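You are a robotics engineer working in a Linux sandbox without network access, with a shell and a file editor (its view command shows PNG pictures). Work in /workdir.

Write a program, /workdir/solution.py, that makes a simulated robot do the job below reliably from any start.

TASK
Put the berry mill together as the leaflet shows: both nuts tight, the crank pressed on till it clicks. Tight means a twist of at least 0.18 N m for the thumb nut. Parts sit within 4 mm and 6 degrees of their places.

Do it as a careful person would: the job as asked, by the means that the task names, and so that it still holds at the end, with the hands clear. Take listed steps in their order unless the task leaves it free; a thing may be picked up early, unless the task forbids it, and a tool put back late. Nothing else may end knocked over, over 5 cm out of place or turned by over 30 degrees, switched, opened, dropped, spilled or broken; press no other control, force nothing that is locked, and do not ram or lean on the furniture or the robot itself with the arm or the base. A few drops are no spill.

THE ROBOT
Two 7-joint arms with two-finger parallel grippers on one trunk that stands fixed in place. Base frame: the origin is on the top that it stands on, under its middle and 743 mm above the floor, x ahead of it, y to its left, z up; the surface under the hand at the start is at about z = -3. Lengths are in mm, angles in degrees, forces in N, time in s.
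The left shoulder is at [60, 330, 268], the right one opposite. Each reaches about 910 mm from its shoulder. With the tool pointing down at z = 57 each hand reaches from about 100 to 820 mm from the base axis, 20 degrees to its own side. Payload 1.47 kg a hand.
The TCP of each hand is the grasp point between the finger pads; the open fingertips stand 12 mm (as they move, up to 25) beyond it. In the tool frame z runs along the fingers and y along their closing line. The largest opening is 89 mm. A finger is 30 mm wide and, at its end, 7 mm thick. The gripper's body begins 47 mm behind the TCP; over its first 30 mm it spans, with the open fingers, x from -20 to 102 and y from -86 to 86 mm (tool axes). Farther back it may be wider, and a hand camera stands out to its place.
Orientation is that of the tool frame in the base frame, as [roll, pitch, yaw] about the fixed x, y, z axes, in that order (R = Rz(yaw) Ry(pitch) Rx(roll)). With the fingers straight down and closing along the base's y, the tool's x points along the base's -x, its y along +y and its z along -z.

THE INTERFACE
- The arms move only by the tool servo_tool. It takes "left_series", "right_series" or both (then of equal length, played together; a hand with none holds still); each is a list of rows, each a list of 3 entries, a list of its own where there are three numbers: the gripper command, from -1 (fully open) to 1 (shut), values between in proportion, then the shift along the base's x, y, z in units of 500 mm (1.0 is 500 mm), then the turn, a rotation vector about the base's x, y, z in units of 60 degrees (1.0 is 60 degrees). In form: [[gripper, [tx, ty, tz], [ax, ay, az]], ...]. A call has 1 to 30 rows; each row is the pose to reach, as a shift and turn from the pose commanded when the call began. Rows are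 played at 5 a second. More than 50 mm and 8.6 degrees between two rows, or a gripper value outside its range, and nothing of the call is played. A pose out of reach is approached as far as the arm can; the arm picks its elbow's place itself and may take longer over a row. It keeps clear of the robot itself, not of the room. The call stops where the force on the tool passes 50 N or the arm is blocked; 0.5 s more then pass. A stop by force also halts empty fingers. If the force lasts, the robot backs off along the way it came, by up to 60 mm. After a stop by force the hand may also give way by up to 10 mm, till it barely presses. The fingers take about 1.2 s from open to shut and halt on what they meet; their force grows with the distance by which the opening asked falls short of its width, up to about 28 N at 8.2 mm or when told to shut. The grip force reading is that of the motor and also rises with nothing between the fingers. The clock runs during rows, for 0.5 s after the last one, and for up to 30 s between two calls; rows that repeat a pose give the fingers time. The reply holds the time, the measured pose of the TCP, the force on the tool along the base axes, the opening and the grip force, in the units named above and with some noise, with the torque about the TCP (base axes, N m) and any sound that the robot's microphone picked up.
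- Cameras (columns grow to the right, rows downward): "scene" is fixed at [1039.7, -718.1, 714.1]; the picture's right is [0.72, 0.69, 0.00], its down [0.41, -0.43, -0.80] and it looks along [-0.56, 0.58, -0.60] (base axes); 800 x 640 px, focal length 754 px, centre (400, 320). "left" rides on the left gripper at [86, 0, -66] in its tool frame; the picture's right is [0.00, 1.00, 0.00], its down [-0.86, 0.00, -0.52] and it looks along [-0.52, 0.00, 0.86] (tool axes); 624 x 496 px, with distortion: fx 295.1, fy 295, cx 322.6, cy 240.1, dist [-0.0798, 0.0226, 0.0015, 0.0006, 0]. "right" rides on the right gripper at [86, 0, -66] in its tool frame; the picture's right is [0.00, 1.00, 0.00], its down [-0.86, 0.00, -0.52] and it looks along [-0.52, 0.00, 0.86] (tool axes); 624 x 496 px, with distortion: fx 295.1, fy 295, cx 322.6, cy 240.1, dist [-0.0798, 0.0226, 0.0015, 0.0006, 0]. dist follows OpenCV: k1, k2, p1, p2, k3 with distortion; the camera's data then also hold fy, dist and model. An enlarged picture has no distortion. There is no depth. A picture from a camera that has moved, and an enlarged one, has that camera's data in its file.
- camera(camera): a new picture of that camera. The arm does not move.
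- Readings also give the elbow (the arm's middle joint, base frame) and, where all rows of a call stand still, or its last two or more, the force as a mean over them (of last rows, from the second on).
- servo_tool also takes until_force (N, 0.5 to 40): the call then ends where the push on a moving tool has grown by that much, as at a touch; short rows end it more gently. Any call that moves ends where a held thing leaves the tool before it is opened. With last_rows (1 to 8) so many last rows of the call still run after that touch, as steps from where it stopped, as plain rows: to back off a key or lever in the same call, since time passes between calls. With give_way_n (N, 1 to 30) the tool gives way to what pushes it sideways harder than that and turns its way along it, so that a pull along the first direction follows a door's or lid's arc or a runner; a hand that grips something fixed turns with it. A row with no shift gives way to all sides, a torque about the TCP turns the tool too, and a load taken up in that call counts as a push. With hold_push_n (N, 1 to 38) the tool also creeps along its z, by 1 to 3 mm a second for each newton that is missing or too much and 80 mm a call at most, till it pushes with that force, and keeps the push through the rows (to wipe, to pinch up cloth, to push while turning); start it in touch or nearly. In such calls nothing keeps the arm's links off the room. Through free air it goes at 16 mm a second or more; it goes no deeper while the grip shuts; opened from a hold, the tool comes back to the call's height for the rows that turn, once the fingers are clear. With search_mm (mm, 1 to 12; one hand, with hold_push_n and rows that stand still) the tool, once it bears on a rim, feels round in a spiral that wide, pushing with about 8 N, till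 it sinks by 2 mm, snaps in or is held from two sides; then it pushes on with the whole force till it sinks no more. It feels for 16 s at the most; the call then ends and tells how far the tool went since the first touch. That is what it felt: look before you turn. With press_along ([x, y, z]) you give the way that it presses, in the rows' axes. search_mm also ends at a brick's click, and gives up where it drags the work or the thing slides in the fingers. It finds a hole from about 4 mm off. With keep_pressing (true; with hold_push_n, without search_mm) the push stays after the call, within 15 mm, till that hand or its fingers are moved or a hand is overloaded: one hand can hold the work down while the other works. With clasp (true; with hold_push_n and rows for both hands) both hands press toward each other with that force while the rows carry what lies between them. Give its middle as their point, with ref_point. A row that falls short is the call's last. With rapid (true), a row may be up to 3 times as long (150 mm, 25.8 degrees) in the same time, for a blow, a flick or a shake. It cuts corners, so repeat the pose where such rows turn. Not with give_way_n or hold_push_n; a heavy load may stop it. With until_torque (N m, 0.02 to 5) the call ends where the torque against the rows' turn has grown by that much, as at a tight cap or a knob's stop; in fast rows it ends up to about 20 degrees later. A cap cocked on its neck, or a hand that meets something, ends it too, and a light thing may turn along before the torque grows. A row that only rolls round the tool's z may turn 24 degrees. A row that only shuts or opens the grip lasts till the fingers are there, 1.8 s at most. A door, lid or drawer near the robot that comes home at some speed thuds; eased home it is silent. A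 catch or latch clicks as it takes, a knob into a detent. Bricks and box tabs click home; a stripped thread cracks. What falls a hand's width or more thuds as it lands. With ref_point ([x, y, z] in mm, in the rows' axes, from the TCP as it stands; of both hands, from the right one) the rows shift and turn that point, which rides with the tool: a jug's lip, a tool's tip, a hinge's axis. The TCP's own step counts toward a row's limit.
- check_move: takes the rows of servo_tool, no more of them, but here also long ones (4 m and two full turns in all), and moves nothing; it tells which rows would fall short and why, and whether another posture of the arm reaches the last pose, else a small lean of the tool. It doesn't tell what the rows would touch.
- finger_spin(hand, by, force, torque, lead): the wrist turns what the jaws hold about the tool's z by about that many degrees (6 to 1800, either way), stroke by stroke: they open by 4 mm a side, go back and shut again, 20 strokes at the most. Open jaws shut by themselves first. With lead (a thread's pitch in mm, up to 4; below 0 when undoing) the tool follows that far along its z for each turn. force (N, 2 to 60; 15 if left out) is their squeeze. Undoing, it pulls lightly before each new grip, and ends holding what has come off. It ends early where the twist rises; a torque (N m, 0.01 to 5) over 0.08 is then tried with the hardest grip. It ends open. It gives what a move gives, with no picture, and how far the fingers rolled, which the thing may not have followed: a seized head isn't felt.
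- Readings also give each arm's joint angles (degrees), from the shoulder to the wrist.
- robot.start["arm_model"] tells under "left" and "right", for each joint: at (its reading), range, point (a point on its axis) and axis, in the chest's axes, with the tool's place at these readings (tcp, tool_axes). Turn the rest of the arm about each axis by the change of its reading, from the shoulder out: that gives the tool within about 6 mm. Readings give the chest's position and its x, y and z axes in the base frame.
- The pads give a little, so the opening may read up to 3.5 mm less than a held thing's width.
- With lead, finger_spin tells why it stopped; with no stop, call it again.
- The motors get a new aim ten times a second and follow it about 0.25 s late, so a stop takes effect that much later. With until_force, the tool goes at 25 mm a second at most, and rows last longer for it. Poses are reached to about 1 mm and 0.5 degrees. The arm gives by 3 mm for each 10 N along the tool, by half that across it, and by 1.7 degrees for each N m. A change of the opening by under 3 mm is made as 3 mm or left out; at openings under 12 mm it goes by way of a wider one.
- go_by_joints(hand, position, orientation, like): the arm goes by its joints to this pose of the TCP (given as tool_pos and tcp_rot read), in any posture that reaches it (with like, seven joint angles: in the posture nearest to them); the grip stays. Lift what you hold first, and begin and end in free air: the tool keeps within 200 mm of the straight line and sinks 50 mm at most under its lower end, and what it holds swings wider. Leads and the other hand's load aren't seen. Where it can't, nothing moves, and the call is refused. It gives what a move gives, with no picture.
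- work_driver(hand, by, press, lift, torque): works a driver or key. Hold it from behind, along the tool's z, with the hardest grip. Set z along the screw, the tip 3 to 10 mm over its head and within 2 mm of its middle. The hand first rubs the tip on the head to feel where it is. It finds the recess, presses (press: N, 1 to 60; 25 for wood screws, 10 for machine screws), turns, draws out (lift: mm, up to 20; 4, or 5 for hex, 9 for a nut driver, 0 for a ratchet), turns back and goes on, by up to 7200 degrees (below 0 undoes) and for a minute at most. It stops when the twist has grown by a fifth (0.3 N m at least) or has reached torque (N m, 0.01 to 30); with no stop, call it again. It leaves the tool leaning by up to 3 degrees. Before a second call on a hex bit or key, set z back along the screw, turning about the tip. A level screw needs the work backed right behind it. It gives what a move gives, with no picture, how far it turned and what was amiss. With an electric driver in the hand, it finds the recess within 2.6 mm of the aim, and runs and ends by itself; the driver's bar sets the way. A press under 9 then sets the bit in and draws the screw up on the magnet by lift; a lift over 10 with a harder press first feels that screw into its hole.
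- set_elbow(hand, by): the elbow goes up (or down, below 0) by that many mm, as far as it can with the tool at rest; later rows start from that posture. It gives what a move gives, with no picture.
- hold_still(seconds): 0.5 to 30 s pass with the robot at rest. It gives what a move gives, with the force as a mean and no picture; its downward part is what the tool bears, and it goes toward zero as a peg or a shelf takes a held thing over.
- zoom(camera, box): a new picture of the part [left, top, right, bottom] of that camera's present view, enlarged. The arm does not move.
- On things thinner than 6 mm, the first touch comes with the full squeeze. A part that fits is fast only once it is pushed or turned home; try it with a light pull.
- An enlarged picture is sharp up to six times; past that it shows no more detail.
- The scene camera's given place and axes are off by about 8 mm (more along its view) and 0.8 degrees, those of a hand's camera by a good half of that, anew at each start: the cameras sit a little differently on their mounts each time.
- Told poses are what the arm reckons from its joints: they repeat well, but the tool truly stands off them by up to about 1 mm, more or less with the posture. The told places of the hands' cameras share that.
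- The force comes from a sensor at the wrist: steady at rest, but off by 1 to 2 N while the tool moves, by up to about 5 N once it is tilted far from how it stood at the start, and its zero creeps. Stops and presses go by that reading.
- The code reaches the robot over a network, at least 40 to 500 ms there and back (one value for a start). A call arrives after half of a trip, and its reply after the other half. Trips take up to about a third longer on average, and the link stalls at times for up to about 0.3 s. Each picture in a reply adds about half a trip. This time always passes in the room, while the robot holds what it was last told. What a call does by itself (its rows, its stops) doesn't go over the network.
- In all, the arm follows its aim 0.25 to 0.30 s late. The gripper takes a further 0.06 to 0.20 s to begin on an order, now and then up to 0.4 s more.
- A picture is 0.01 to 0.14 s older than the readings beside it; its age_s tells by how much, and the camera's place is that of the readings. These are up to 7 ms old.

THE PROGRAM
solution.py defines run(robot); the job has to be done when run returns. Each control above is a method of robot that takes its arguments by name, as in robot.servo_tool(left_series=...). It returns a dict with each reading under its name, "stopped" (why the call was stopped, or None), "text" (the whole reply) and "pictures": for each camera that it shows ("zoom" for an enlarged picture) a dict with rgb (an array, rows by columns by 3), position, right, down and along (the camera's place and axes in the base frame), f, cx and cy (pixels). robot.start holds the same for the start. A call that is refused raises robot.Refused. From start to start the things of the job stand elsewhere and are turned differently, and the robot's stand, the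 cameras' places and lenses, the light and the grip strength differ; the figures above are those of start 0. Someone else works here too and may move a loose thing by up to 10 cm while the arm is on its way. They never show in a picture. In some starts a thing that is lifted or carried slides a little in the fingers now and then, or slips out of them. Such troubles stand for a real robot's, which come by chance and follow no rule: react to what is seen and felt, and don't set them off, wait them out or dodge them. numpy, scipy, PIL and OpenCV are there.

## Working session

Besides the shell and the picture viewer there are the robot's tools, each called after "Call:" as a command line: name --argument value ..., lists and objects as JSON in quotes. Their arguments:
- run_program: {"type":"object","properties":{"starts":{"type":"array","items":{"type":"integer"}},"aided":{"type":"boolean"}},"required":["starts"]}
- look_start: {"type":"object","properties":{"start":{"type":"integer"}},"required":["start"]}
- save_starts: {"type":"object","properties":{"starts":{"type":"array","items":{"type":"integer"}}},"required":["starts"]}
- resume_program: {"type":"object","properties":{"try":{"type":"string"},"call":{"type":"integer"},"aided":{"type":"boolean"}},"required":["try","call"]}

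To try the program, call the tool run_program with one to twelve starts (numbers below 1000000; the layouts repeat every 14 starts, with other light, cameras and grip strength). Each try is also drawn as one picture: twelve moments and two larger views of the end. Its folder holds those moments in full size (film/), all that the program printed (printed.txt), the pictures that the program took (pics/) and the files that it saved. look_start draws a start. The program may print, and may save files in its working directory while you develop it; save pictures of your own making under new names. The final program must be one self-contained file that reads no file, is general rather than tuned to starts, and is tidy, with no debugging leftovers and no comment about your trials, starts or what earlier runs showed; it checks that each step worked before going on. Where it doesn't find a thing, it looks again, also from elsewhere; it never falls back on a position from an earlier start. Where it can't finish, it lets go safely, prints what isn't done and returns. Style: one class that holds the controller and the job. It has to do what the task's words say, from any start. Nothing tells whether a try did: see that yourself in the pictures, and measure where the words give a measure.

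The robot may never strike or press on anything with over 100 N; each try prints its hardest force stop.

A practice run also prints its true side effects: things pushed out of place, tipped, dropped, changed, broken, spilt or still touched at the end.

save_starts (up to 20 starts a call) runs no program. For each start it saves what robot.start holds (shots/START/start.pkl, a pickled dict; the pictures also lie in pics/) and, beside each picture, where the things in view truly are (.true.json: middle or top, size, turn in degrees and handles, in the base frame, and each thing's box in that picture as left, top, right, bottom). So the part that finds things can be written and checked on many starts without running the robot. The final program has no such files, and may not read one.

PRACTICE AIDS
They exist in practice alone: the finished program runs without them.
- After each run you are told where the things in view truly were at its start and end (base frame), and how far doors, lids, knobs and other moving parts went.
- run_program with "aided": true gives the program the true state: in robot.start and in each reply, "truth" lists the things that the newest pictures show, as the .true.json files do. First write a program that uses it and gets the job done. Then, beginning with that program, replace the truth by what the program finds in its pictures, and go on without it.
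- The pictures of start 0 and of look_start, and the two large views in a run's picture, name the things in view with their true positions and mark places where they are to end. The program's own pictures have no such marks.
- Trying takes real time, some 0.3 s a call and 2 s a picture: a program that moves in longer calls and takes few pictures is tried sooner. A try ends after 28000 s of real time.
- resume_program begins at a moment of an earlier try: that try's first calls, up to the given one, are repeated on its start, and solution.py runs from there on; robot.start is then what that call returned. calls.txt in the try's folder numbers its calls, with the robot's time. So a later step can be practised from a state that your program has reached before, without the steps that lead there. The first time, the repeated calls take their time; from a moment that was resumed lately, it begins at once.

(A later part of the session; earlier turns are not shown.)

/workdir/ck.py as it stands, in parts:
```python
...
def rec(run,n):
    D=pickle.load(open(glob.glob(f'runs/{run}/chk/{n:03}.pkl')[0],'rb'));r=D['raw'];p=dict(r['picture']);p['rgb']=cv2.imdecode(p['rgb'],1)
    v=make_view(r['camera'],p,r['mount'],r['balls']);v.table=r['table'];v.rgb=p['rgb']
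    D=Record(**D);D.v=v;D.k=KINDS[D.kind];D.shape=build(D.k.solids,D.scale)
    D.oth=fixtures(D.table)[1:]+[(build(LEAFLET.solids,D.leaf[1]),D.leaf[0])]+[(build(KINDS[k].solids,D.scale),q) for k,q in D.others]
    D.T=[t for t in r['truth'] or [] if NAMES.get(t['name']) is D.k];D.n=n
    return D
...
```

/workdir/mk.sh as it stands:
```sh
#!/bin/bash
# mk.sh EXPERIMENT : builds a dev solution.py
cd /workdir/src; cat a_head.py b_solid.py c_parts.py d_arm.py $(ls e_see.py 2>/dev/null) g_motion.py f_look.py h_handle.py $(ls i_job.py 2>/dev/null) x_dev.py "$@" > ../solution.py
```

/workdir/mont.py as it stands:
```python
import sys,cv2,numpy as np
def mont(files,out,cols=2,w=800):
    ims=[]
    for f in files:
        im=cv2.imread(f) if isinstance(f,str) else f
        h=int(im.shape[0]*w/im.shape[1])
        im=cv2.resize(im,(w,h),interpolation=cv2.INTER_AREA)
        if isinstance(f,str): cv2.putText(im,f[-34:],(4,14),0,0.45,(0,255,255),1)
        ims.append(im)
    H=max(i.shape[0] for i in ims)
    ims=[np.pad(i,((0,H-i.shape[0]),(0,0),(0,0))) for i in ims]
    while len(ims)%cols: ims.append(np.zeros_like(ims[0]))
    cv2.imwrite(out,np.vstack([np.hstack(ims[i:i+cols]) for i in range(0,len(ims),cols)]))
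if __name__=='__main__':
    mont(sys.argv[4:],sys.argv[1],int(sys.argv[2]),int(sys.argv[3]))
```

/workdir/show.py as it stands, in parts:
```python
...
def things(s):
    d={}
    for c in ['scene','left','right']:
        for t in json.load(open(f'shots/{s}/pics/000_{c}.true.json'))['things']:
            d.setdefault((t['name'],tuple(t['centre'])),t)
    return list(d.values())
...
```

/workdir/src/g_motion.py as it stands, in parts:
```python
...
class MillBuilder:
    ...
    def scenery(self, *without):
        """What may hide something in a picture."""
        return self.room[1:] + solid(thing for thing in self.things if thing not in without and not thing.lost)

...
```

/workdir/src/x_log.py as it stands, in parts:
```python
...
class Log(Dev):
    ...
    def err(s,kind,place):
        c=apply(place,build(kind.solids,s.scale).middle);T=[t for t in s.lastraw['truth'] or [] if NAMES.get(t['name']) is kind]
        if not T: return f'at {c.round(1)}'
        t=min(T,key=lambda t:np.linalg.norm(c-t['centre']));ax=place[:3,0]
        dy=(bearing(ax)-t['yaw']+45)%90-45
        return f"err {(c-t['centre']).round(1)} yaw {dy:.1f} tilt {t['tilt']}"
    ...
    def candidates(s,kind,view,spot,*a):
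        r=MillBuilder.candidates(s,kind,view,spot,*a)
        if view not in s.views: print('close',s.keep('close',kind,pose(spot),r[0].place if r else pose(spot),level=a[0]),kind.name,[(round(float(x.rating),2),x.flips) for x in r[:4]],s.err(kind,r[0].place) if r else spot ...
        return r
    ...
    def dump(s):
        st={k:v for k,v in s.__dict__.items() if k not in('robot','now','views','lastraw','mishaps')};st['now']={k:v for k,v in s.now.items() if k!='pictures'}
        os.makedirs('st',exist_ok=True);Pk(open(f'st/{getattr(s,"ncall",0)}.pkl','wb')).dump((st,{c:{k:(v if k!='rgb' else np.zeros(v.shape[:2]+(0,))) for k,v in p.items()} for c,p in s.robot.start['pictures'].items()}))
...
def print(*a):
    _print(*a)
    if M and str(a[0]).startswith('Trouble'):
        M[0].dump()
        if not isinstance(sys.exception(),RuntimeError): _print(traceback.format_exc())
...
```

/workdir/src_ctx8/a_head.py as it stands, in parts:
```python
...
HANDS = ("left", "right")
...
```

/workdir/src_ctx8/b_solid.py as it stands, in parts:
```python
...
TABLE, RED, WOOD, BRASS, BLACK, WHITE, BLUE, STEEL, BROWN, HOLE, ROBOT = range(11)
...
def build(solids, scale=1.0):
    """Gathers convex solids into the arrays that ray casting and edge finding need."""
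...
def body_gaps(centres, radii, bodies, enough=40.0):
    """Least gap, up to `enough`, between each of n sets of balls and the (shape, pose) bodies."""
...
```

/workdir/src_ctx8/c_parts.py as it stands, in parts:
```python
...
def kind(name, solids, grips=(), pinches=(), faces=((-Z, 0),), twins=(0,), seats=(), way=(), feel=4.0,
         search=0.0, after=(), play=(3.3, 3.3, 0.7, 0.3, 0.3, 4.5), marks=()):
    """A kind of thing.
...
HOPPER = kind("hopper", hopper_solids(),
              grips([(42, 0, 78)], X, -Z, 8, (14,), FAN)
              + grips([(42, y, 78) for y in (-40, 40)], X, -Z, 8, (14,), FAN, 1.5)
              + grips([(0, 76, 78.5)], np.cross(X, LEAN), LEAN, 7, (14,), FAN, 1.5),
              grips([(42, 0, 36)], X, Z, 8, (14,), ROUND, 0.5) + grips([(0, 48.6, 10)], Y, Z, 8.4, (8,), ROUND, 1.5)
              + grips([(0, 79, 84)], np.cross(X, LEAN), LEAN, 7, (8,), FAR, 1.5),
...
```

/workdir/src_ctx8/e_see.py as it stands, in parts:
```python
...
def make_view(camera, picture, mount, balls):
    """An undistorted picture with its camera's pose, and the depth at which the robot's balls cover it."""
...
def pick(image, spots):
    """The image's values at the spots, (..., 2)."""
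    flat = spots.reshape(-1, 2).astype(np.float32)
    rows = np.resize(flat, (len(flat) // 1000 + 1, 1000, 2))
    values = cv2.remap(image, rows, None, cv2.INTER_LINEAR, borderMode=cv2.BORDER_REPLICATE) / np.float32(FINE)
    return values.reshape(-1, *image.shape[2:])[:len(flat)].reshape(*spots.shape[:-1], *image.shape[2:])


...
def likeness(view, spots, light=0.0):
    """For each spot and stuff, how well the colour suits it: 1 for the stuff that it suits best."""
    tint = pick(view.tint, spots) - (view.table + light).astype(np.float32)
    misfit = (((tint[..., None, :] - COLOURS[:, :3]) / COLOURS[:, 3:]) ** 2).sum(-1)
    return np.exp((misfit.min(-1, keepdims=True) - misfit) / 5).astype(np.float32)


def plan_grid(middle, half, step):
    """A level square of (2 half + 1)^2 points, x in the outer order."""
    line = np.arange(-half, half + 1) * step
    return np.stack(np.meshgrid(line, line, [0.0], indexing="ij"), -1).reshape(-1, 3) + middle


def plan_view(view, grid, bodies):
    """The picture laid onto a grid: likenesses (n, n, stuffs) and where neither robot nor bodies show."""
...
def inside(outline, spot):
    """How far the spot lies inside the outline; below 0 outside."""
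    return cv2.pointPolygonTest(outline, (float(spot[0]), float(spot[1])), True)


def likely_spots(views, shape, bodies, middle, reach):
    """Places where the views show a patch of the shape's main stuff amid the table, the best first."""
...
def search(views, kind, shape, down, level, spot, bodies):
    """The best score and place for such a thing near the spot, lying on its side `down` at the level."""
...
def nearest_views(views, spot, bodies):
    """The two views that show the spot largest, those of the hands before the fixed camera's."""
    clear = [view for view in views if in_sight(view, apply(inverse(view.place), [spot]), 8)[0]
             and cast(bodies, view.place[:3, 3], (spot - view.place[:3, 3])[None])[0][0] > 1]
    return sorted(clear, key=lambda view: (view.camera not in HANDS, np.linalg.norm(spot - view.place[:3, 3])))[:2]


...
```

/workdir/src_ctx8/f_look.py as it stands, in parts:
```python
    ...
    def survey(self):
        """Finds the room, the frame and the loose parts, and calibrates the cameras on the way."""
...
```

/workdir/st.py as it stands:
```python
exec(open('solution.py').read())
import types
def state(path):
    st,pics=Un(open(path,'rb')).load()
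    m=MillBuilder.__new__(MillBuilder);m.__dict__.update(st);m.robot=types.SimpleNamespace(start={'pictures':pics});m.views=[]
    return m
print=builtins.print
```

```bash
cd /workdir && sed -n 1,300p src/e_see.py
```

```text
# ------------------------------------------------------------------ seeing

# The stuffs' colours against the table's, as log(R/G), log(B/G), log(brightness): middles, then spreads.
COLOURS = np.array([
    (0.00, 0.00, -0.05, 0.03, 0.035, 0.45), (0.82, -0.03, -0.80, 0.19, 0.25, 0.55),
    (0.34, -0.21, 0.00, 0.07, 0.11, 0.40), (0.31, -0.58, -0.15, 0.09, 0.25, 0.50),
    (0.09, 0.17, -0.85, 0.05, 0.08, 0.35), (0.125, 0.09, 0.35, 0.04, 0.08, 0.35),
    (-0.08, 0.46, -0.25, 0.09, 0.11, 0.45), (0.10, 0.13, 0.20, 0.05, 0.07, 0.60),
    (0.29, -0.05, -0.36, 0.055, 0.09, 0.30), (0.09, 0.17, -0.85, 0.05, 0.08, 0.45)], np.float32)
SHADE, BOUNCE = (0, 0, -0.8), (0, -0.25, -1.2)  # what shade does to a colour, and light that comes off the table
WIDE_REACHES = (16, 12, 8, 6, 4, 3, 2)
FINE = 2000  # pictures are kept as whole numbers, in so many steps to the unit


def make_view(camera, picture, mount, balls):
    """An undistorted picture with its camera's pose, and the depth at which the robot's balls cover it."""
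    told = pose(picture["position"], np.array([picture["right"], picture["down"], picture["along"]]).T)
    rgb = picture["rgb"].astype(np.float32)
    level = np.log(cv2.GaussianBlur(rgb, (0, 0), 1.0) + 6)
    tint = np.dstack([level[..., 0] - level[..., 1], level[..., 2] - level[..., 1], level.mean(2)])
    view = Record(camera=camera, told=told, place=told @ mount, f=picture["f"], table=None,
                  centre=np.array([picture["cx"], picture["cy"]]) - 0.5, size=np.array(rgb.shape[1::-1]),
                  tint=np.int16(FINE * tint), smooth=np.int16(FINE * cv2.GaussianBlur(np.sqrt(rgb), (0, 0), 0.8)),
                  robot=np.full(rgb.shape[:2], 30000, np.int16))
    centres = apply(inverse(view.place), balls[:, :3])
    for i in np.argsort(-centres[:, 2]):
        radius = balls[i, 3] + 0.015 * np.linalg.norm(centres[i])
        rim = centres[i] + circle(radius, sides=10) @ across(centres[i])[:2]
        if rim[:, 2].min() > 3:
            outline = np.clip(project(view, rim), -2e4, 2e4).astype(np.int32)
            cv2.fillConvexPoly(view.robot, outline, float(centres[i, 2] - balls[i, 3] / 2))
    return view


def across(direction):
    """Three unit rows: two across the direction and one along it."""
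    along = unit(np.asarray(direction, float))
    first = unit(np.cross(along, X if abs(along[0]) < 0.8 else Y))
    return np.array([first, np.cross(along, first), along])


def project(view, local):
    return local[..., :2] / np.maximum(local[..., 2:], 1e-3) * view.f + view.centre


def rays_to(view, spots):
    return np.c_[(spots - view.centre) / view.f, np.ones(len(spots))]


def pick(image, spots):
    """The image's values at the spots, (..., 2)."""
    flat = spots.reshape(-1, 2).astype(np.float32)
    rows = np.resize(flat, (len(flat) // 1000 + 1, 1000, 2))
    values = cv2.remap(image, rows, None, cv2.INTER_LINEAR, borderMode=cv2.BORDER_REPLICATE) / np.float32(FINE)
    return values.reshape(-1, *image.shape[2:])[:len(flat)].reshape(*spots.shape[:-1], *image.shape[2:])


def in_sight(view, local, border=2):
    """Which points, in the camera's frame, lie in the picture and are not behind the robot."""
    spots = project(view, local)
    within = ((spots > border) & (spots < view.size - 1 - border)).all(-1) & (local[..., 2] > 20)
    columns, rows = np.clip(np.round(spots), 0, view.size - 1).astype(int).T
    return within & (view.robot[rows, columns] > local[..., 2])


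def table_tint(view, table):
    """The greenest of the common colours where the view meets the table top, or None."""
    local = apply(inverse(view.place), plan_grid((400, 0, table), 75, 8.0))
    tint = pick(view.tint, project(view, local))[in_sight(view, local)]
    if len(tint) < 300:
        return None
    counts, reds, blues = np.histogram2d(tint[:, 0], tint[:, 1], 80, ((-0.5, 0.3), (-0.7, 0.1)))
    counts = ndimage.gaussian_filter(counts, 1.5)
    peaks = np.argwhere((counts == ndimage.maximum_filter(counts, 7)) & (counts > 0.2 * counts.max()))
    red, blue = min(peaks, key=lambda peak: 2 * peak[0] + peak[1])
    return np.median(tint[np.hypot(tint[:, 0] - reds[red], tint[:, 1] - blues[blue]) < 0.05], axis=0)


def likeness(view, spots, light=0.0):
    """For each spot and stuff, how well the colour suits it: 1 for the stuff that it suits best."""
    tint = pick(view.tint, spots) - (view.table + light).astype(np.float32)
    misfit = (((tint[..., None, :] - COLOURS[:, :3]) / COLOURS[:, 3:]) ** 2).sum(-1)
    return np.exp((misfit.min(-1, keepdims=True) - misfit) / 5).astype(np.float32)


def plan_grid(middle, half, step):
    """A level square of (2 half + 1)^2 points, x in the outer order."""
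    line = np.arange(-half, half + 1) * step
    return np.stack(np.meshgrid(line, line, [0.0], indexing="ij"), -1).reshape(-1, 3) + middle


def plan_view(view, grid, bodies):
    """The picture laid onto a grid: likenesses (n, n, stuffs) and where neither robot nor bodies show."""
    side, local = int(np.sqrt(len(grid))), apply(inverse(view.place), grid)
    seen, origin = in_sight(view, local), view.place[:3, 3]
    colours = np.zeros((len(grid), len(COLOURS)), np.float32)
    colours[seen] = likeness(view, project(view, local[seen]))
    covered = np.zeros(len(grid), bool)
    covered[seen] = cast(bodies, origin, grid[seen] - origin)[3] >= 0
    seen = seen.reshape(side, side) & ~ndimage.binary_dilation(covered.reshape(side, side))
    return colours.reshape(side, side, -1) * seen[..., None], seen.astype(np.float32)


def table_outline(views, table):
    """The convex outline of the table top, as far as the views show it."""
    grid = plan_grid((350, 0, table), 110, 10.0)
    green = np.max([ndimage.binary_opening(plan_view(view, grid, ())[0][..., TABLE] > 0.9) for view in views], 0)
    patches = ndimage.label(ndimage.binary_opening(green, iterations=2))[0].ravel()
    sizes = np.bincount(patches, patches > 0)
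    return cv2.convexHull(grid[sizes[patches] > 0.2 * sizes.max(), :2].astype(np.float32))


def inside(outline, spot):
    """How far the spot lies inside the outline; below 0 outside."""
    return cv2.pointPolygonTest(outline, (float(spot[0]), float(spot[1])), True)


def likely_spots(views, shape, bodies, middle, reach):
    """Places where the views show a patch of the shape's main stuff amid the table, the best first."""
    step = max(shape.radius / 8, reach / 150)
    grid = plan_grid(middle, int(reach / step), step)
    total, weight, size = 0.0, 0.5, shape.radius / step
    for view in views:
        colours, seen = plan_view(view, grid, bodies)
        near, wide = (ndimage.gaussian_filter(seen, share * size) for share in (0.35, 1.1))
        patch = ndimage.gaussian_filter(colours[..., shape.stuff[0]], 0.35 * size)
        table = ndimage.gaussian_filter(colours[..., TABLE], 1.1 * size) / np.maximum(wide, 0.1)
        total, weight = total + patch * np.minimum(table * 2, 1), weight + near
    score = total / weight
    peaks = np.flatnonzero((score == ndimage.maximum_filter(score, int(size) + 2)) & (score > 0.06))
    return grid[peaks[np.argsort(-score.ravel()[peaks])]]


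def match(views, shape, places, slack, bodies):
    """Slides the shape, in each of the places, up to `slack` over the table; the best score and place."""
    step, half = shape.radius / 13, 22
    middle, spare = np.mean([apply(place, shape.middle) for place in places], axis=0), int(slack / step) + 1
    inner, side = plan_grid(middle, half, step), 2 * half + 1
    laid = [(view, *plan_view(view, plan_grid(middle, half + spare, step), bodies)) for view in views]
    worth = [seen[half:-half, half:-half].mean() * unit(view.place[:3, 3] - middle)[2] for view, _, seen in laid]
    laid = [laid[i] for i in np.argsort(worth)[::-1][:3]]
    main, best = shape.stuff[0], (0.0, places[0])
    for place in places:
        suits, asked = 0.0, 0.0
        for view, colours, seen in laid:
            origin = view.place[:3, 3]
            _, _, stuff, owner = (array.reshape(side, side, -1)[..., 0]
                                  for array in cast([(shape, place)], origin, inner - origin))
            body = owner >= 0
            ring = ndimage.binary_dilation(body, iterations=2) & ~body
            foreign = np.maximum(colours[..., main], 0.6 * (seen - colours[..., TABLE]))
            asked = asked + slide(foreign, ring) + 0.15 * body.sum() / len(laid)
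            for each in np.unique(stuff[body]):
                patch = (stuff == each) * (body.sum() / (stuff == each).sum()) ** 0.25
                suits, asked = suits + slide(colours[..., each], patch), asked + slide(seen, patch)
        score = suits / (asked + 1e-6) * 1.15
        if score.max() > best[0]:
            offset = (np.array(np.unravel_index(score.argmax(), score.shape)) - spare) * step
            best = float(score.max()), moved(place, (*offset, 0))
    return best


def slide(image, template):
    return cv2.matchTemplate(np.ascontiguousarray(image), template.astype(np.float32), cv2.TM_CCORR)


def resting(shape, down, yaw, spot, table):
    """The shape lying on the table with its side `down` below and its middle over the spot."""
    rotation = Rotation.align_vectors([-Z], [down])[0].as_matrix()
    place = turn(Z, yaw) @ pose(rotation=rotation)
    middle = apply(place, shape.middle)
    return moved(place, (spot[0] - middle[0], spot[1] - middle[1], table - bottom(shape, place)))


def search(views, kind, shape, down, level, spot, bodies):
    """The best score and place for such a thing near the spot, lying on its side `down` at the level."""
    period = 360 / len(kind.twins) if abs(down[2]) == 1 else 360
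    places = [resting(shape, down, yaw, spot, level) for yaw in np.arange(0, period, 20)]
    score, place = match(views, shape, places, shape.radius * 0.7, bodies)
    if score < 0.25:
        return score, place
    return match(views, shape, [spun(shape, place, yaw) for yaw in range(-12, 13, 4)], shape.radius * 0.2, bodies)


def spun(shape, place, yaw):
    """The place turned about the upright through the shape's middle."""
    pivot = pose(apply(place, shape.middle))
    return pivot @ turn(Z, yaw) @ inverse(pivot) @ place


def find_leaflet(views, table, bodies):
    """The leaflet, from the notch that it cuts into the table and from its printed pictures: score and place."""
    step, half, spare = 10.0, 115, 30
    low = [plan_view(view, plan_grid((350, 0, table), half, step), bodies) for view in views]
    green = np.max([colours[..., TABLE] for colours, _ in low], axis=0)
    ground = 2 * green - np.max([seen for _, seen in low], axis=0)
    prints = {}
    for height, view in itertools.product(PRINTED, views):
        local = apply(inverse(view.place), plan_grid((350, 0, table + height), half, step))
        red = ((pick(view.tint, project(view, local))[:, 0] - view.table[0]) * in_sight(view, local)).reshape(green.shape)
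        ink, paper = ndimage.uniform_filter(1.0 * (red > 0.21), 3), 1.0 * (abs(red - 0.13) < 0.07)
        prints.setdefault(height, []).append((ink, ndimage.uniform_filter(paper, 2)))
    cells, best = plan_grid((0, 0, 0), spare, step), (-np.inf, None)
    for yaw in range(0, 360, 3):
        x, y, _ = apply(turn(Z, -yaw), cells).T.reshape(3, 2 * spare + 1, -1)

        def mean(inner, outer, near, far):
            area = (abs(x) >= inner) & (abs(x) < outer) & (y > near) & (y < far)
            return slide(ground, area / area.sum())

        def at(image, *offset):
            return np.roll(image, -np.round(apply(turn(Z, yaw), (*offset, 0))[:2] / step).astype(int), (0, 1))

        score = mean(0, 220, -136, -100) - mean(0, 200, -92, 0) + mean(222, 270, -110, -50) / 2
        for height, columns in PRINTED.items():
            marks = np.max([ink * at(paper, 52, 0) * at(paper, -52, 0) for ink, paper in prints[height]], axis=0)
            marks = ndimage.maximum_filter(marks, 2)
            score += 0.6 * sum(at(marks, column, 141 * height / 265 - 96) for column in columns)[spare:-spare, spare:-spare]
        if score.max() > best[0]:
            offset = (np.array(np.unravel_index(score.argmax(), score.shape)) - (half - spare)) * step
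            best = float(score.max()), shift(350 + offset[0], offset[1], table) @ turn(Z, yaw)
    return best


def find_table_end(views, leaflet, bodies):
    """The pose of the table's edge behind the leaflet: x runs along it and y away from the table."""
    grid = plan_grid((0, -150, 0), 170, 5.0)
    laid = [plan_view(view, apply(leaflet, grid), bodies) for view in views]
    green = ndimage.binary_opening(np.max([colours[..., TABLE] > 0.9 for colours, _ in laid], axis=0), iterations=2)
    beyond = np.max([seen for _, seen in laid], axis=0).astype(bool) & ~green
    border = grid[(green & ndimage.binary_dilation(ndimage.binary_opening(beyond, iterations=2))).ravel()]

    def sharpness(yaw):
        counts = [np.histogram(line, 400, (-1200, 1200))[0] * 1.0 for line in apply(turn(Z, -yaw), border).T[:2]]
        return (ndimage.gaussian_filter1d(counts, 1.0) ** 2).sum() * (1 - (yaw / 25) ** 2)

    square = turn(Z, max(np.arange(-12, 12.1, 0.5), key=sharpness))
    depth = apply(inverse(square), grid)[:, 1].reshape(green.shape)
    end = max(range(90, 131, 5), key=lambda end: (green.astype(float) - beyond)[(depth > 60) & (depth < end)].sum())
    return leaflet @ square @ shift(y=end)


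def edge_points(view, shape, local, others, spacing=6.0):
    """Points of the shape (at `local` in the camera's frame) on edges that should show, and their pixel normals."""
    front = (shape.normals @ inverse(local)[:3, 3] > shape.levels)[shape.faces]
    ends = shape.corners[shape.edges[(front[:, 0] != front[:, 1]) | (front[:, 0] & ~shape.smooth)]]
    spans = np.diff(project(view, apply(local, ends)), axis=1)[:, 0]
    counts = np.minimum(np.linalg.norm(spans, axis=1) / spacing + 0.7, 60).astype(int)
    share = np.concatenate([(np.arange(count) + 0.5) / max(count, 1) for count in counts])[:, None]
    ends, normals = np.repeat(ends, counts, 0), np.repeat(unit(spans)[:, ::-1] * (1, -1), counts, 0)
    points = ends[:, 0] * (1 - share) + ends[:, 1] * share
    shown = in_sight(view, apply(local, points), 6)
    points, normals = points[shown], normals[shown]
    spots = project(view, apply(local, points))
    bodies = [(shape, local)] + [(other_shape, inverse(view.place) @ place) for other_shape, place in others]
    rays = rays_to(view, np.vstack([spots, spots + 1.5 * normals, spots - 1.5 * normals]))
    depth, facing, stuff, _ = (np.split(array, 3) for array in cast(bodies, np.zeros(3), rays))
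    step = (stuff[1] != stuff[2]) | ((facing[1] * facing[2]).sum(1) < 0.9) | (abs(depth[1] - depth[2]) > 6)
    shown = step & (depth[0] > apply(local, points)[:, 2] - 0.8)
    return points[shown], normals[shown]


def edge_offsets(view, spots, normals, reach):
    """How far along each normal the most telling edge of the picture lies; nan where there is none."""
    steps = np.arange(-reach - 1, reach + 1.01, 0.5)
    lines = spots[:, None] + normals[:, None] * steps[:, None]
    profile = sum(pick(view.smooth, lines + normals[:, None, ::-1] * (side, -side)) for side in (-2, 0, 2)) / 3
    change = profile[:, 2:] - profile[:, :-2]
    slope = np.linalg.norm(change - 0.6 * change.mean(2, keepdims=True), axis=2)
    before, here, after, steps = slope[:, :-2], slope[:, 1:-1], slope[:, 2:], steps[2:-2]
    worth = np.where((here > before) & (here >= after), np.sqrt(here) * np.exp(-(steps / reach) ** 2), 0)
    best = np.arange(len(spots)), worth.argmax(1)
    bend = np.minimum(before[best] - 2 * here[best] + after[best], -1e-6)
    return np.where(worth[best] > 0.225, steps[best[1]] + 0.25 * (before[best] - after[best]) / bend, np.nan)


def fit_edges(views, shape, model, spreads, others=(), reaches=(9, 6, 4, 3, 2)):
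    """Adjusts numbers, each expected within its spread, till the shape at model(numbers, view), a pose in the
    camera's frame, lies on the pictures' edges. Returns them and the share of its edges that were found."""
    spreads, numbers, support = np.asarray(spreads, float), np.zeros(len(spreads)), 0.0
    for reach in reaches:
        pairs, asked = [], 0
        for view in views:
            local = model(numbers * spreads, view)
            points, normals = edge_points(view, shape, local, others)
            spots = project(view, apply(local, points))
            offsets = edge_offsets(view, spots, normals, reach) if len(points) else np.zeros(0)
            found, asked = np.isfinite(offsets), asked + len(points)
            pairs.append((view, points[found], normals[found], ((spots * normals).sum(1) + offsets)[found]))

        def misses(trial):
            return np.concatenate([(project(view, apply(model(trial * spreads, view), points)) * normals).sum(1) - at
                                   for view, points, normals, at in pairs])

        miss = misses(numbers)
        if len(miss) < 8:
            return numbers * spreads, 0.0
        rates = np.column_stack([(misses(numbers + 0.01 * axis) - miss) / 0.01 for axis in np.eye(len(numbers))])
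        step = np.zeros(len(numbers))
        for _ in range(6):
```

```bash
cd /workdir && sed -n 300,405p src/e_see.py; ./mk.sh x_log.py; python ck.py 031_start149 142 144; cp v/a.png v/b.png; python ck.py 031_start148 3r 12r; ls runs/031_start148/pics | head -30 | tr '\n' ' '
```

```text
        for _ in range(6):
            weights = min(1, 60 * len(views) / len(miss)) / (1 + ((miss + rates @ step) / (reach / 3)) ** 2)
            step = -np.linalg.solve((rates.T * weights) @ rates + np.eye(len(step)), (rates.T * weights) @ miss + numbers)
        numbers, support = numbers + step, np.sum(abs(miss + rates @ step) < 1.5) / asked
    return numbers * spreads, support


def refine(views, shape, place, spreads, others=(), reaches=(9, 6, 4, 3, 2), pivot=None):
    """The place put right by the edges, free within the spreads along and about the pivot's axes; also the support."""
    pivot = pose(apply(place, shape.middle)) if pivot is None else pivot

    def placed(numbers):
        return pivot @ nudge(numbers) @ inverse(pivot) @ place

    numbers, support = fit_edges(views, shape, lambda numbers, view: inverse(view.place) @ placed(numbers),
                                 spreads, others, reaches)
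    return placed(numbers), support


def agreement(view, shape, place, others=()):
    """How well the view's colours suit the shape at the place, and the share of the shape that it shows."""
    origin = view.place[:3, 3]
    middle = apply(place, shape.middle)
    rays = plan_grid((0, 0, 0), 20, shape.radius / 18) @ across(middle - origin) + middle - origin
    depth, normals, stuff, owner = cast([(shape, place)], origin, rays)
    rays, depth, normals, stuff = (array[owner == 0] for array in (rays, depth, normals, stuff))
    local = (rays * depth[:, None]) @ view.place[:3, :3]
    shown = in_sight(view, local) & (cast(others, origin, rays)[0] > depth)
    if not shown.any():
        return 0.0, 0.0
    spots = project(view, local[shown])
    suits = np.max([likeness(view, spots), 0.8 * likeness(view, spots, SHADE),
                    0.8 * likeness(view, spots, BOUNCE) * (normals[shown, 2:] < 0.1)], axis=0)
    return suits[np.arange(len(spots)), stuff[shown]].mean(), shown.mean()


def nearest_views(views, spot, bodies):
    """The two views that show the spot largest, those of the hands before the fixed camera's."""
    clear = [view for view in views if in_sight(view, apply(inverse(view.place), [spot]), 8)[0]
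             and cast(bodies, view.place[:3, 3], (spot - view.place[:3, 3])[None])[0][0] > 1]
    return sorted(clear, key=lambda view: (view.camera not in HANDS, np.linalg.norm(spot - view.place[:3, 3])))[:2]


def suitability(views, shape, place, others):
    """How well the colours suit the shape at the place, over all that the views show of it."""
    suits, shown = np.array([agreement(view, shape, place, others) for view in views]).T
    return (suits @ shown) / (shown.sum() + 0.01)


def settle(views, shape, place, others, spread=6.0, level=True):
    """Fits a thing to the views that show it best: how well it suits, and its place.
    A level thing keeps its height and its tilt."""
    middle = apply(place, shape.middle)
    worth = np.array([agreement(view, shape, place, others)[1] * view.f / np.linalg.norm(middle - view.place[:3, 3])
                      * (1.0 if view.camera in HANDS else 0.2) for view in views])
    views = [views[i] for i in np.argsort(-worth)[:4] if worth[i] > 0.3 * worth.max()]
    if not views:
        return Record(rating=0.0, place=place)
    reaches = [reach for reach in WIDE_REACHES if reach <= max(worth.max() * spread * 1.5, 4)] + [2]
    spreads = (spread, spread, 0.3, 0.2, 0.2, spread) if level else np.full(6, spread)
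    place, support = refine(views, shape, place, spreads, others, reaches)
    return Record(rating=support * suitability(views, shape, place, others), place=place)


def by_evidence(views, shape, fits):
    """Fits of a thing on its different faces, the likeliest first: more edges at stake weigh more."""
    for fit in fits:
        edges = sum(len(edge_points(view, shape, inverse(view.place) @ fit.place, ())[0]) for view in views)
        fit.evidence = fit.rating * edges ** 0.35
    return sorted(fits, key=lambda fit: -fit.evidence)


def best_of(fits, margin=0.0):
    """The best of the fits; the first, unless another beats it by the margin."""
    fits = list(fits)
    return max(fits, key=lambda fit: fit.rating + margin * (fit is fits[0]), default=Record(rating=0.0, place=None))


def track(views, shape, place, others, spread):
    """Fits a thing near the place where it was; where that suits poorly, also from places round about."""
    fit = settle(views, shape, place, others, spread)
    offsets = circle(5, sides=6) if fit.rating < 0.6 else ()
    return best_of([fit] + [settle(views, shape, moved(place, (x, y, 0)), others, spread) for x, y in offsets], 0.1)


def perch(views, shape, place, others):
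    """Fits a thing that the first view shows at the place, but that may lie higher and askew on something."""
    ray = views[0].place[:3, 3] - apply(place, shape.middle)
    fits = [settle(views, shape, moved(place, lift * ray / ray[2]), others, 10, level=False) for lift in (3, 10, 18, 30)]
    again = settle(views, shape, best_of(fits).place, others, 10, level=False)
    return best_of([settle(views, shape, place, others), again] + fits, 0.12)


def fit_leaflet(views, guess, table, others):
    """The leaflet's place and scale, by its edges, and their support."""
    foot = moved(guess, (0, 0, table - guess[2, 3])) @ shift(y=-96)

    def placed(numbers):
        return foot @ shift(*numbers[:2]) @ turn(Z, numbers[2]) @ shift(y=96 * (1 + numbers[3]))

    def model(numbers, view):
        local = inverse(view.place) @ placed(numbers)
        return pose(local[:3, 3] / (1 + numbers[3]), local[:3, :3])

    numbers, support = fit_edges(views, build(LEAFLET.solids[:1]), model, (10, 10, 3, 0.04), others, (12, 9, 6, 4, 3))
    return Record(place=placed(numbers), scale=1 + numbers[3], support=support)
000_left.json 000_left.png 000_right.json 000_right.png 000_scene.json 000_scene.png 001_zoom.json 001_zoom.png 002_zoom.json 002_zoom.png 003_zoom.json 003_zoom.png 007_zoom.json 007_zoom.png 009_zoom.json 009_zoom.png 012_zoom.json 012_zoom.png 017_zoom.json 017_zoom.png 019_zoom.json 019_zoom.png 022_zoom.json 022_zoom.png 024_zoom.json 024_zoom.png 025_zoom.json 025_zoom.png 029_zoom.json 029_zoom.png 
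```

View /workdir/v/b.png

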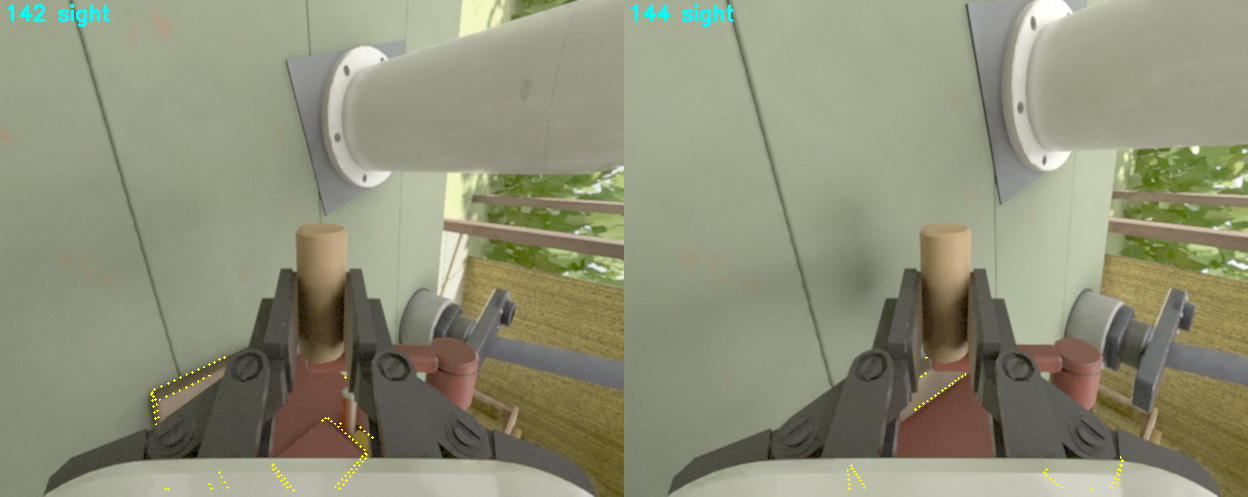

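View /workdir/v/a.png

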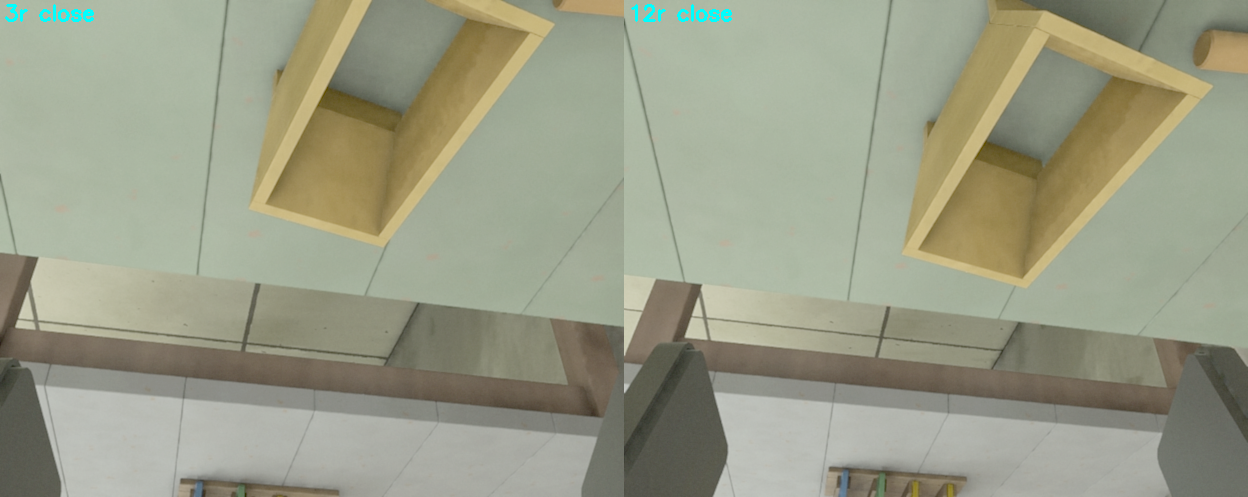

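```bash
cd /workdir && export OMP_NUM_THREADS=1 OPENBLAS_NUM_THREADS=1 && grep -n "^TABLE\|= range" src/*.py | head -3; cat > t61.py <<'E'
exec(open('ck.py').read())
D=rec('031_start148',12)
v=D.v
print(v.table)
for p in [(450,200),(380,200),(330,150),(480,130),(500,170),(100,100),(100,350),(500,350)]:
    s=np.array([p],float)
    print(p,(pick(v.tint,s)-v.table).round(2),likeness(v,s).round(2))
E
python t61.py; cat runs/031_start148/pics/007_zoom.json | head -c 600; ls -t t*.py | head -5
```

```text
src/b_solid.py:3:TABLE, RED, WOOD, BRASS, BLACK, WHITE, BLUE, STEEL, BROWN, HOLE, ROBOT = range(11)
src/c_parts.py:112:ROUND = range(-180, 180, 15)
[-0.12    -0.2215   4.60325]
(450, 200) [[ 0.35 -0.6  -0.3 ]] [[0.   0.09 0.08 1.   0.   0.   0.   0.   0.   0.  ]]
(380, 200) [[ 0.36 -0.7  -0.55]] [[0.   0.09 0.02 1.   0.   0.   0.   0.   0.   0.  ]]
(330, 150) [[ 0.29 -0.55 -0.25]] [[0.   0.07 0.13 1.   0.   0.   0.   0.   0.   0.  ]]
(480, 130) [[ 0.38 -0.73 -0.7 ]] [[0.   0.11 0.01 1.   0.   0.   0.   0.   0.   0.  ]]
(500, 170) [[ 0.29 -0.45  0.18]] [[0.   0.08 0.4  1.   0.   0.   0.   0.   0.01 0.  ]]
(100, 100) [[0.   0.   0.23]] [[1.   0.01 0.   0.03 0.04 0.13 0.02 0.26 0.   0.08]]
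(100, 350) [[ 0.32 -0.03 -0.67]] [[0.   0.32 0.43 0.4  0.01 0.   0.   0.01 1.   0.01]]
(500, 350) [[ 0.1  -0.1  -0.37]] [[0.08 0.31 0.45 1.   0.4  0.78 0.01 0.55 0.59 0.46]]
{"position": [151.6, -5.4, 452.0], "right": [1.0, -0.0058, -0.0002], "down": [-0.0053, -0.9394, 0.3429], "along": [-0.0021, -0.3429, -0.9394], "f": 274.1, "cx": 322.9, "cy": 242.1, "age_s": 0.096}t61.py
t60.py
t48.py
t46.py
t45.py
```

```bash
cd /workdir && python - <<'E'
s=open('src/x_log.py').read()
s=s.replace("st['now']={k:v for k,v in s.now.items() if k!='pictures'}","st['now']={k:v for k,v in s.now.items() if k!='pictures'};st['raws']=[dict(v.raw,mount=s.mounts[v.camera],table=v.table) for v in s.views]")
open('src/x_log.py','w').write(s)
s=open('st.py').read()
s=s.replace("m.views=[]\n","""m.views=[]
    m.__dict__.setdefault('out_of_reach',{h:[] for h in HANDS})
    for r in st.get('raws',[]):
        p=dict(r['picture']);p['rgb']=cv2.imdecode(p['rgb'],1);v=make_view(r['camera'],p,r['mount'],r['balls']);v.table=r['table'];v.rgb=p['rgb'];v.raw=r;m.views.append(v)
""")
open('st.py','w').write(s)
E
cat > src/x_sur.py <<'E'

class Log(Log):
    def find_part(s,kind):
        if kind is HOPPER: s.dump()
        n=s.ncall;super().find_part(kind);t=s.things[-1];print('FOUND',t.kind.name,s.ncall-n,s.err(t.kind,t.place))
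    def build_mill(s): s.survey()
E
./mk.sh x_log.py x_sur.py
```

```text
(no output)
```

Call:
run_program --starts '[148]' --aided true

```text
start 148: the program ran to its end; ended at 234 s after 130 calls; force stops 0; side effects: none; picture: runs/032_start148/film.png
truly, at the start (base frame, mm): mill frame middle [491.0, -247.0, 66.0], turned 8.0 degrees; juice pan middle [603.0, -43.0, 15.0], turned 129.0 degrees; long-shafted roller middle [277.0, -122.0, 24.0], turned -84.0 degrees; short-shafted roller middle [255.0, -56.0, 24.0], turned -84.0 degrees; bearing cap middle [412.0, -42.0, 12.0], turned -56.0 degrees; bearing cap middle [189.0, 75.0, 12.0], turned 18.0 degrees; wooden hopper middle [912.0, -210.0, 41.0], turned -112.0 degrees; thumb nut middle [329.0, -276.0, 6.0], turned -137.0 degrees; thumb nut middle [540.0, 95.0, 6.0], turned 21.0 degrees; crank middle [851.0, -69.0, 9.0], turned -6.0 degrees; roller cradle middle [259.0, -91.0, 8.0], turned 6.0 degrees; leaflet middle [613.0, 232.0, 127.0], turned -7.0 degrees
truly, at the end (base frame, mm): mill frame middle [491.0, -247.0, 66.0], turned 8.0 degrees; juice pan middle [603.0, -43.0, 15.0], turned 129.0 degrees; long-shafted roller middle [277.0, -122.0, 24.0], turned -84.0 degrees; short-shafted roller middle [255.0, -56.0, 24.0], turned -84.0 degrees; bearing cap middle [412.0, -42.0, 12.0], turned -56.0 degrees; bearing cap middle [189.0, 75.0, 12.0], turned 18.0 degrees; wooden hopper middle [912.0, -210.0, 41.0], turned -112.0 degrees; thumb nut middle [329.0, -276.0, 6.0], turned -137.0 degrees; thumb nut middle [540.0, 95.0, 6.0], turned 21.0 degrees; crank middle [851.0, -69.0, 9.0], turned -6.0 degrees
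CRASH
```

```bash
cd /workdir && export OMP_NUM_THREADS=1 OPENBLAS_NUM_THREADS=1 && ls runs/032_start148/st; cat > t62.py <<'E'
exec(open('st.py').read())
import sys,glob
from mont import mont
f=sorted(glob.glob(f'runs/{sys.argv[1]}/st/*.pkl'),key=lambda p:int(p.split('/')[-1][:-4]))[0]
m=state(f);kind=HOPPER
shape,others=build(kind.solids,m.scale),m.scenery()
level=m.table+shape.middle[2]-shape.corners[:,2].min()
print(m.outline.reshape(-1,2).round().tolist())
for spot in likely_spots(m.views,shape,others,(400,0,level),800)[:12]:
    print(spot.round(),round(inside(m.outline,spot)),body_gaps(spot[None,None],[0.],others)[0].round(),[(v.camera,v.place[:3,3].round().tolist(),round(search([v],kind,shape,-Z,m.table,spot,others)[0],2),[round(f.rating,2) for f in m.candidates(kind,v,spot,m.table,kind.faces[:1],others)]) for v in nearest_views(m.views,spot,others)])
mont([v.rgb[...,::-1].copy() for v in m.views],'v/a.png',6,250)
E
python t62.py 032_start148 | cut -c1-250 | sed 's/np.float..//g'
```

```text
120.pkl
130.pkl
18.pkl
51.pkl
[[1260.0, 200.0], [1230.0, 230.0], [1200.0, 240.0], [1060.0, 270.0], [80.0, 470.0], [10.0, 480.0], [0.0, 480.0], [-20.0, 460.0], [-70.0, 230.0], [-180.0, -310.0], [-190.0, -360.0], [-170.0, -380.0], [-140.0, -390.0], [750.0, -570.0], [1050.0, -620.0]
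[271. -90.  43.] 375 40.0 [('left', [304.0, 40.0, 396.0], 0.43, [(0.36)]), ('right', [150.0, -6.0, 452.0], 0.34, [(0.1)])]
[1198.    0.   43.] 29 40.0 [('left', [304.0, 40.0, 396.0], 0.22, []), ('right', [264.0, -301.0, 437.0], 0.3, [(0.08)])]
[ 954. -219.   43.] 225 40.0 [('right', [581.0, -389.0, 394.0], 0.22, []), ('left', [481.0, 13.0, 393.0], 0.26, [(0.13)])]
[ 851. -103.   43.] 349 40.0 [('left', [481.0, 13.0, 393.0], 0.16, []), ('right', [581.0, -389.0, 394.0], 0.2, [])]
[-89. 129.  43.] 1 40.0 [('right', [150.0, -6.0, 452.0], 0.29, [(0.04)]), ('left', [314.0, 170.0, 451.0], 0.27, [(0.04)])]
[ 490. -219.   43.] 293 40.0 [('right', [581.0, -389.0, 394.0], 0.21, []), ('right', [593.0, -248.0, 453.0], 0.17, [])]
[ 516. -541.   43.] -18 40.0 [('right', [593.0, -248.0, 453.0], 0.19, []), ('right', [264.0, -301.0, 437.0], 0.21, [])]
[1108. -373.   43.] 36 40.0 [('right', [581.0, -389.0, 394.0], 0.3, [(0.07)]), ('right', [264.0, -301.0, 437.0], 0.32, [(0.19)])]
[1070. -515.   43.] 30 40.0 [('right', [264.0, -301.0, 437.0], 0.22, [])]
[ 245. -476.   43.] -8 40.0 [('right', [264.0, -301.0, 437.0], 0.2, []), ('right', [593.0, -248.0, 453.0], 0.17, [])]
[-141. -103.   43.] -3 40.0 [('right', [150.0, -6.0, 452.0], 0.16, [])]
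[ 773. -592.   43.] -18 40.0 [('right', [593.0, -248.0, 453.0], 0.12, []), ('right', [150.0, -6.0, 452.0], 0.08, [])]
```

View /workdir/v/a.png

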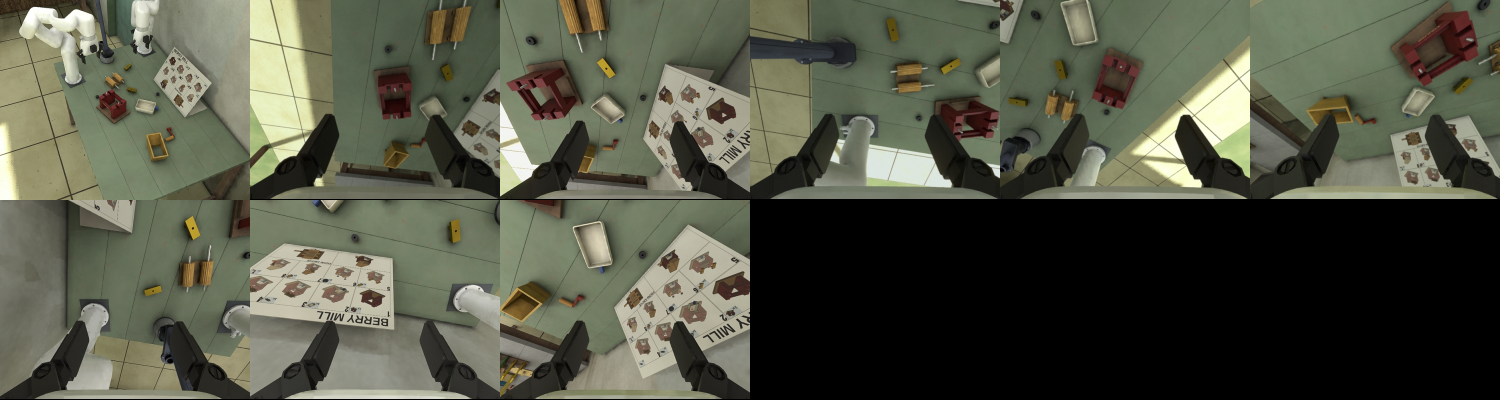

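```bash
cd /workdir && export OMP_NUM_THREADS=1 OPENBLAS_NUM_THREADS=1 && sed -i 's/\[:-4\]))\[0\]/[:-4]))[1]/; s/^print(m.outline.*//; s/\[:12\]/[:6]/' t62.py && cat >> t62.py <<'E'
step = max(shape.radius / 8, 800 / 150)
grid = plan_grid((400,0,level), int(800 / step), step)
total, weight, size = 0.0, 0.5, shape.radius / step
ims=[]
for view in m.views:
    colours, seen = plan_view(view, grid, others)
    near, wide = (ndimage.gaussian_filter(seen, share * size) for share in (0.35, 1.1))
    patch = ndimage.gaussian_filter(colours[..., shape.stuff[0]], 0.35 * size)
    table = ndimage.gaussian_filter(colours[..., TABLE], 1.1 * size) / np.maximum(wide, 0.1)
    total, weight = total + patch * np.minimum(table * 2, 1), weight + near
    if seen[101,45]>0: ims.append(np.uint8(255*np.dstack([seen*.4,colours[...,TABLE],colours[...,BRASS]])))
ims=[np.uint8(np.dstack([total/weight]*3).clip(0,.5)*510)]+ims
mont([cv2.resize(i,None,fx=3,fy=3) for i in ims[:8]],'v/a.png',4,370)
print(shape.radius)
E
python t62.py 032_start148 | cut -c1-250 | sed 's/np.float..//g'
```

```text
[261. -89.  41.] 375 40.0 [('left', [299.0, 39.0, 397.0], 0.42, [(0.31)]), ('right', [147.0, -12.0, 449.0], 0.34, [(0.11)])]
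[1197.   13.   41.] 32 40.0 [('left', [318.0, -241.0, 244.0], 0.14, []), ('left', [299.0, 39.0, 397.0], 0.23, [])]
[-106.  127.   41.] 214 40.0 [('right', [147.0, -12.0, 449.0], 0.3, [(0.04)]), ('left', [319.0, 171.0, 453.0], 0.28, [(0.05)])]
[ 969. -228.   41.] 208 40.0 [('right', [587.0, -385.0, 393.0], 0.2, []), ('left', [477.0, 10.0, 393.0], 0.26, [(0.14)])]
[ 843. -101.   41.] 357 40.0 [('right', [498.0, -350.0, 293.0], 0.09, []), ('right', [587.0, -385.0, 393.0], 0.2, [])]
[ 273. -797.   41.] -319 40.0 [('right', [504.0, -106.0, 280.0], 0.43, [(0.12)]), ('left', [506.0, -95.0, 282.0], 0.47, [(0.18)])]
101.21132508901019
```

View /workdir/v/a.png

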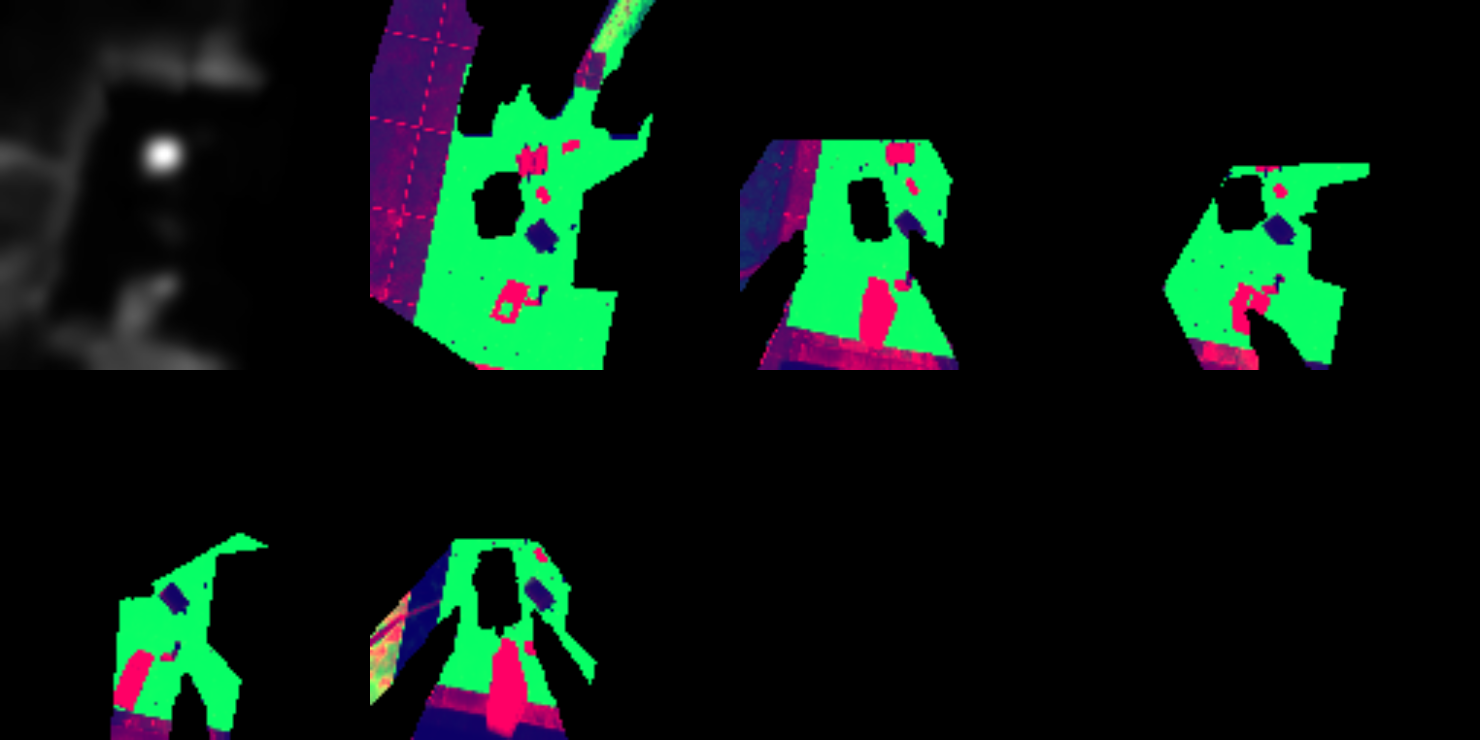

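Call:
save_starts --starts '[140,141,142,143,144,145,146,147,148,149,150,151,152,153,154,155,156,157,158,159]'

```text
shots/140: start.pkl, pics/000_scene.true.json, pics/000_right.true.json, pics/000_left.true.json
shots/141: start.pkl, pics/000_scene.true.json, pics/000_right.true.json, pics/000_left.true.json
shots/142: start.pkl, pics/000_scene.true.json, pics/000_right.true.json, pics/000_left.true.json
shots/143: start.pkl, pics/000_scene.true.json, pics/000_right.true.json, pics/000_left.true.json
shots/144: start.pkl, pics/000_scene.true.json, pics/000_right.true.json, pics/000_left.true.json
shots/145: start.pkl, pics/000_scene.true.json, pics/000_right.true.json, pics/000_left.true.json
shots/146: start.pkl, pics/000_scene.true.json, pics/000_right.true.json, pics/000_left.true.json
shots/147: start.pkl, pics/000_scene.true.json, pics/000_right.true.json, pics/000_left.true.json
shots/148: start.pkl, pics/000_scene.true.json, pics/000_right.true.json, pics/000_left.true.json
shots/149: start.pkl, pics/000_scene.true.json, pics/000_right.true.json, pics/000_left.true.json
shots/150: start.pkl, pics/000_scene.true.json, pics/000_right.true.json, pics/000_left.true.json
shots/151: start.pkl, pics/000_scene.true.json, pics/000_right.true.json, pics/000_left.true.json
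shots/152: start.pkl, pics/000_scene.true.json, pics/000_right.true.json, pics/000_left.true.json
shots/153: start.pkl, pics/000_scene.true.json, pics/000_right.true.json, pics/000_left.true.json
shots/154: start.pkl, pics/000_scene.true.json, pics/000_right.true.json, pics/000_left.true.json
shots/155: start.pkl, pics/000_scene.true.json, pics/000_right.true.json, pics/000_left.true.json
shots/156: start.pkl, pics/000_scene.true.json, pics/000_right.true.json, pics/000_left.true.json
shots/157: start.pkl, pics/000_scene.true.json, pics/000_right.true.json, pics/000_left.true.json
shots/158: start.pkl, pics/000_scene.true.json, pics/000_right.true.json, pics/000_left.true.json
shots/159: start.pkl, pics/000_scene.true.json, pics/000_right.true.json, pics/000_left.true.json
```

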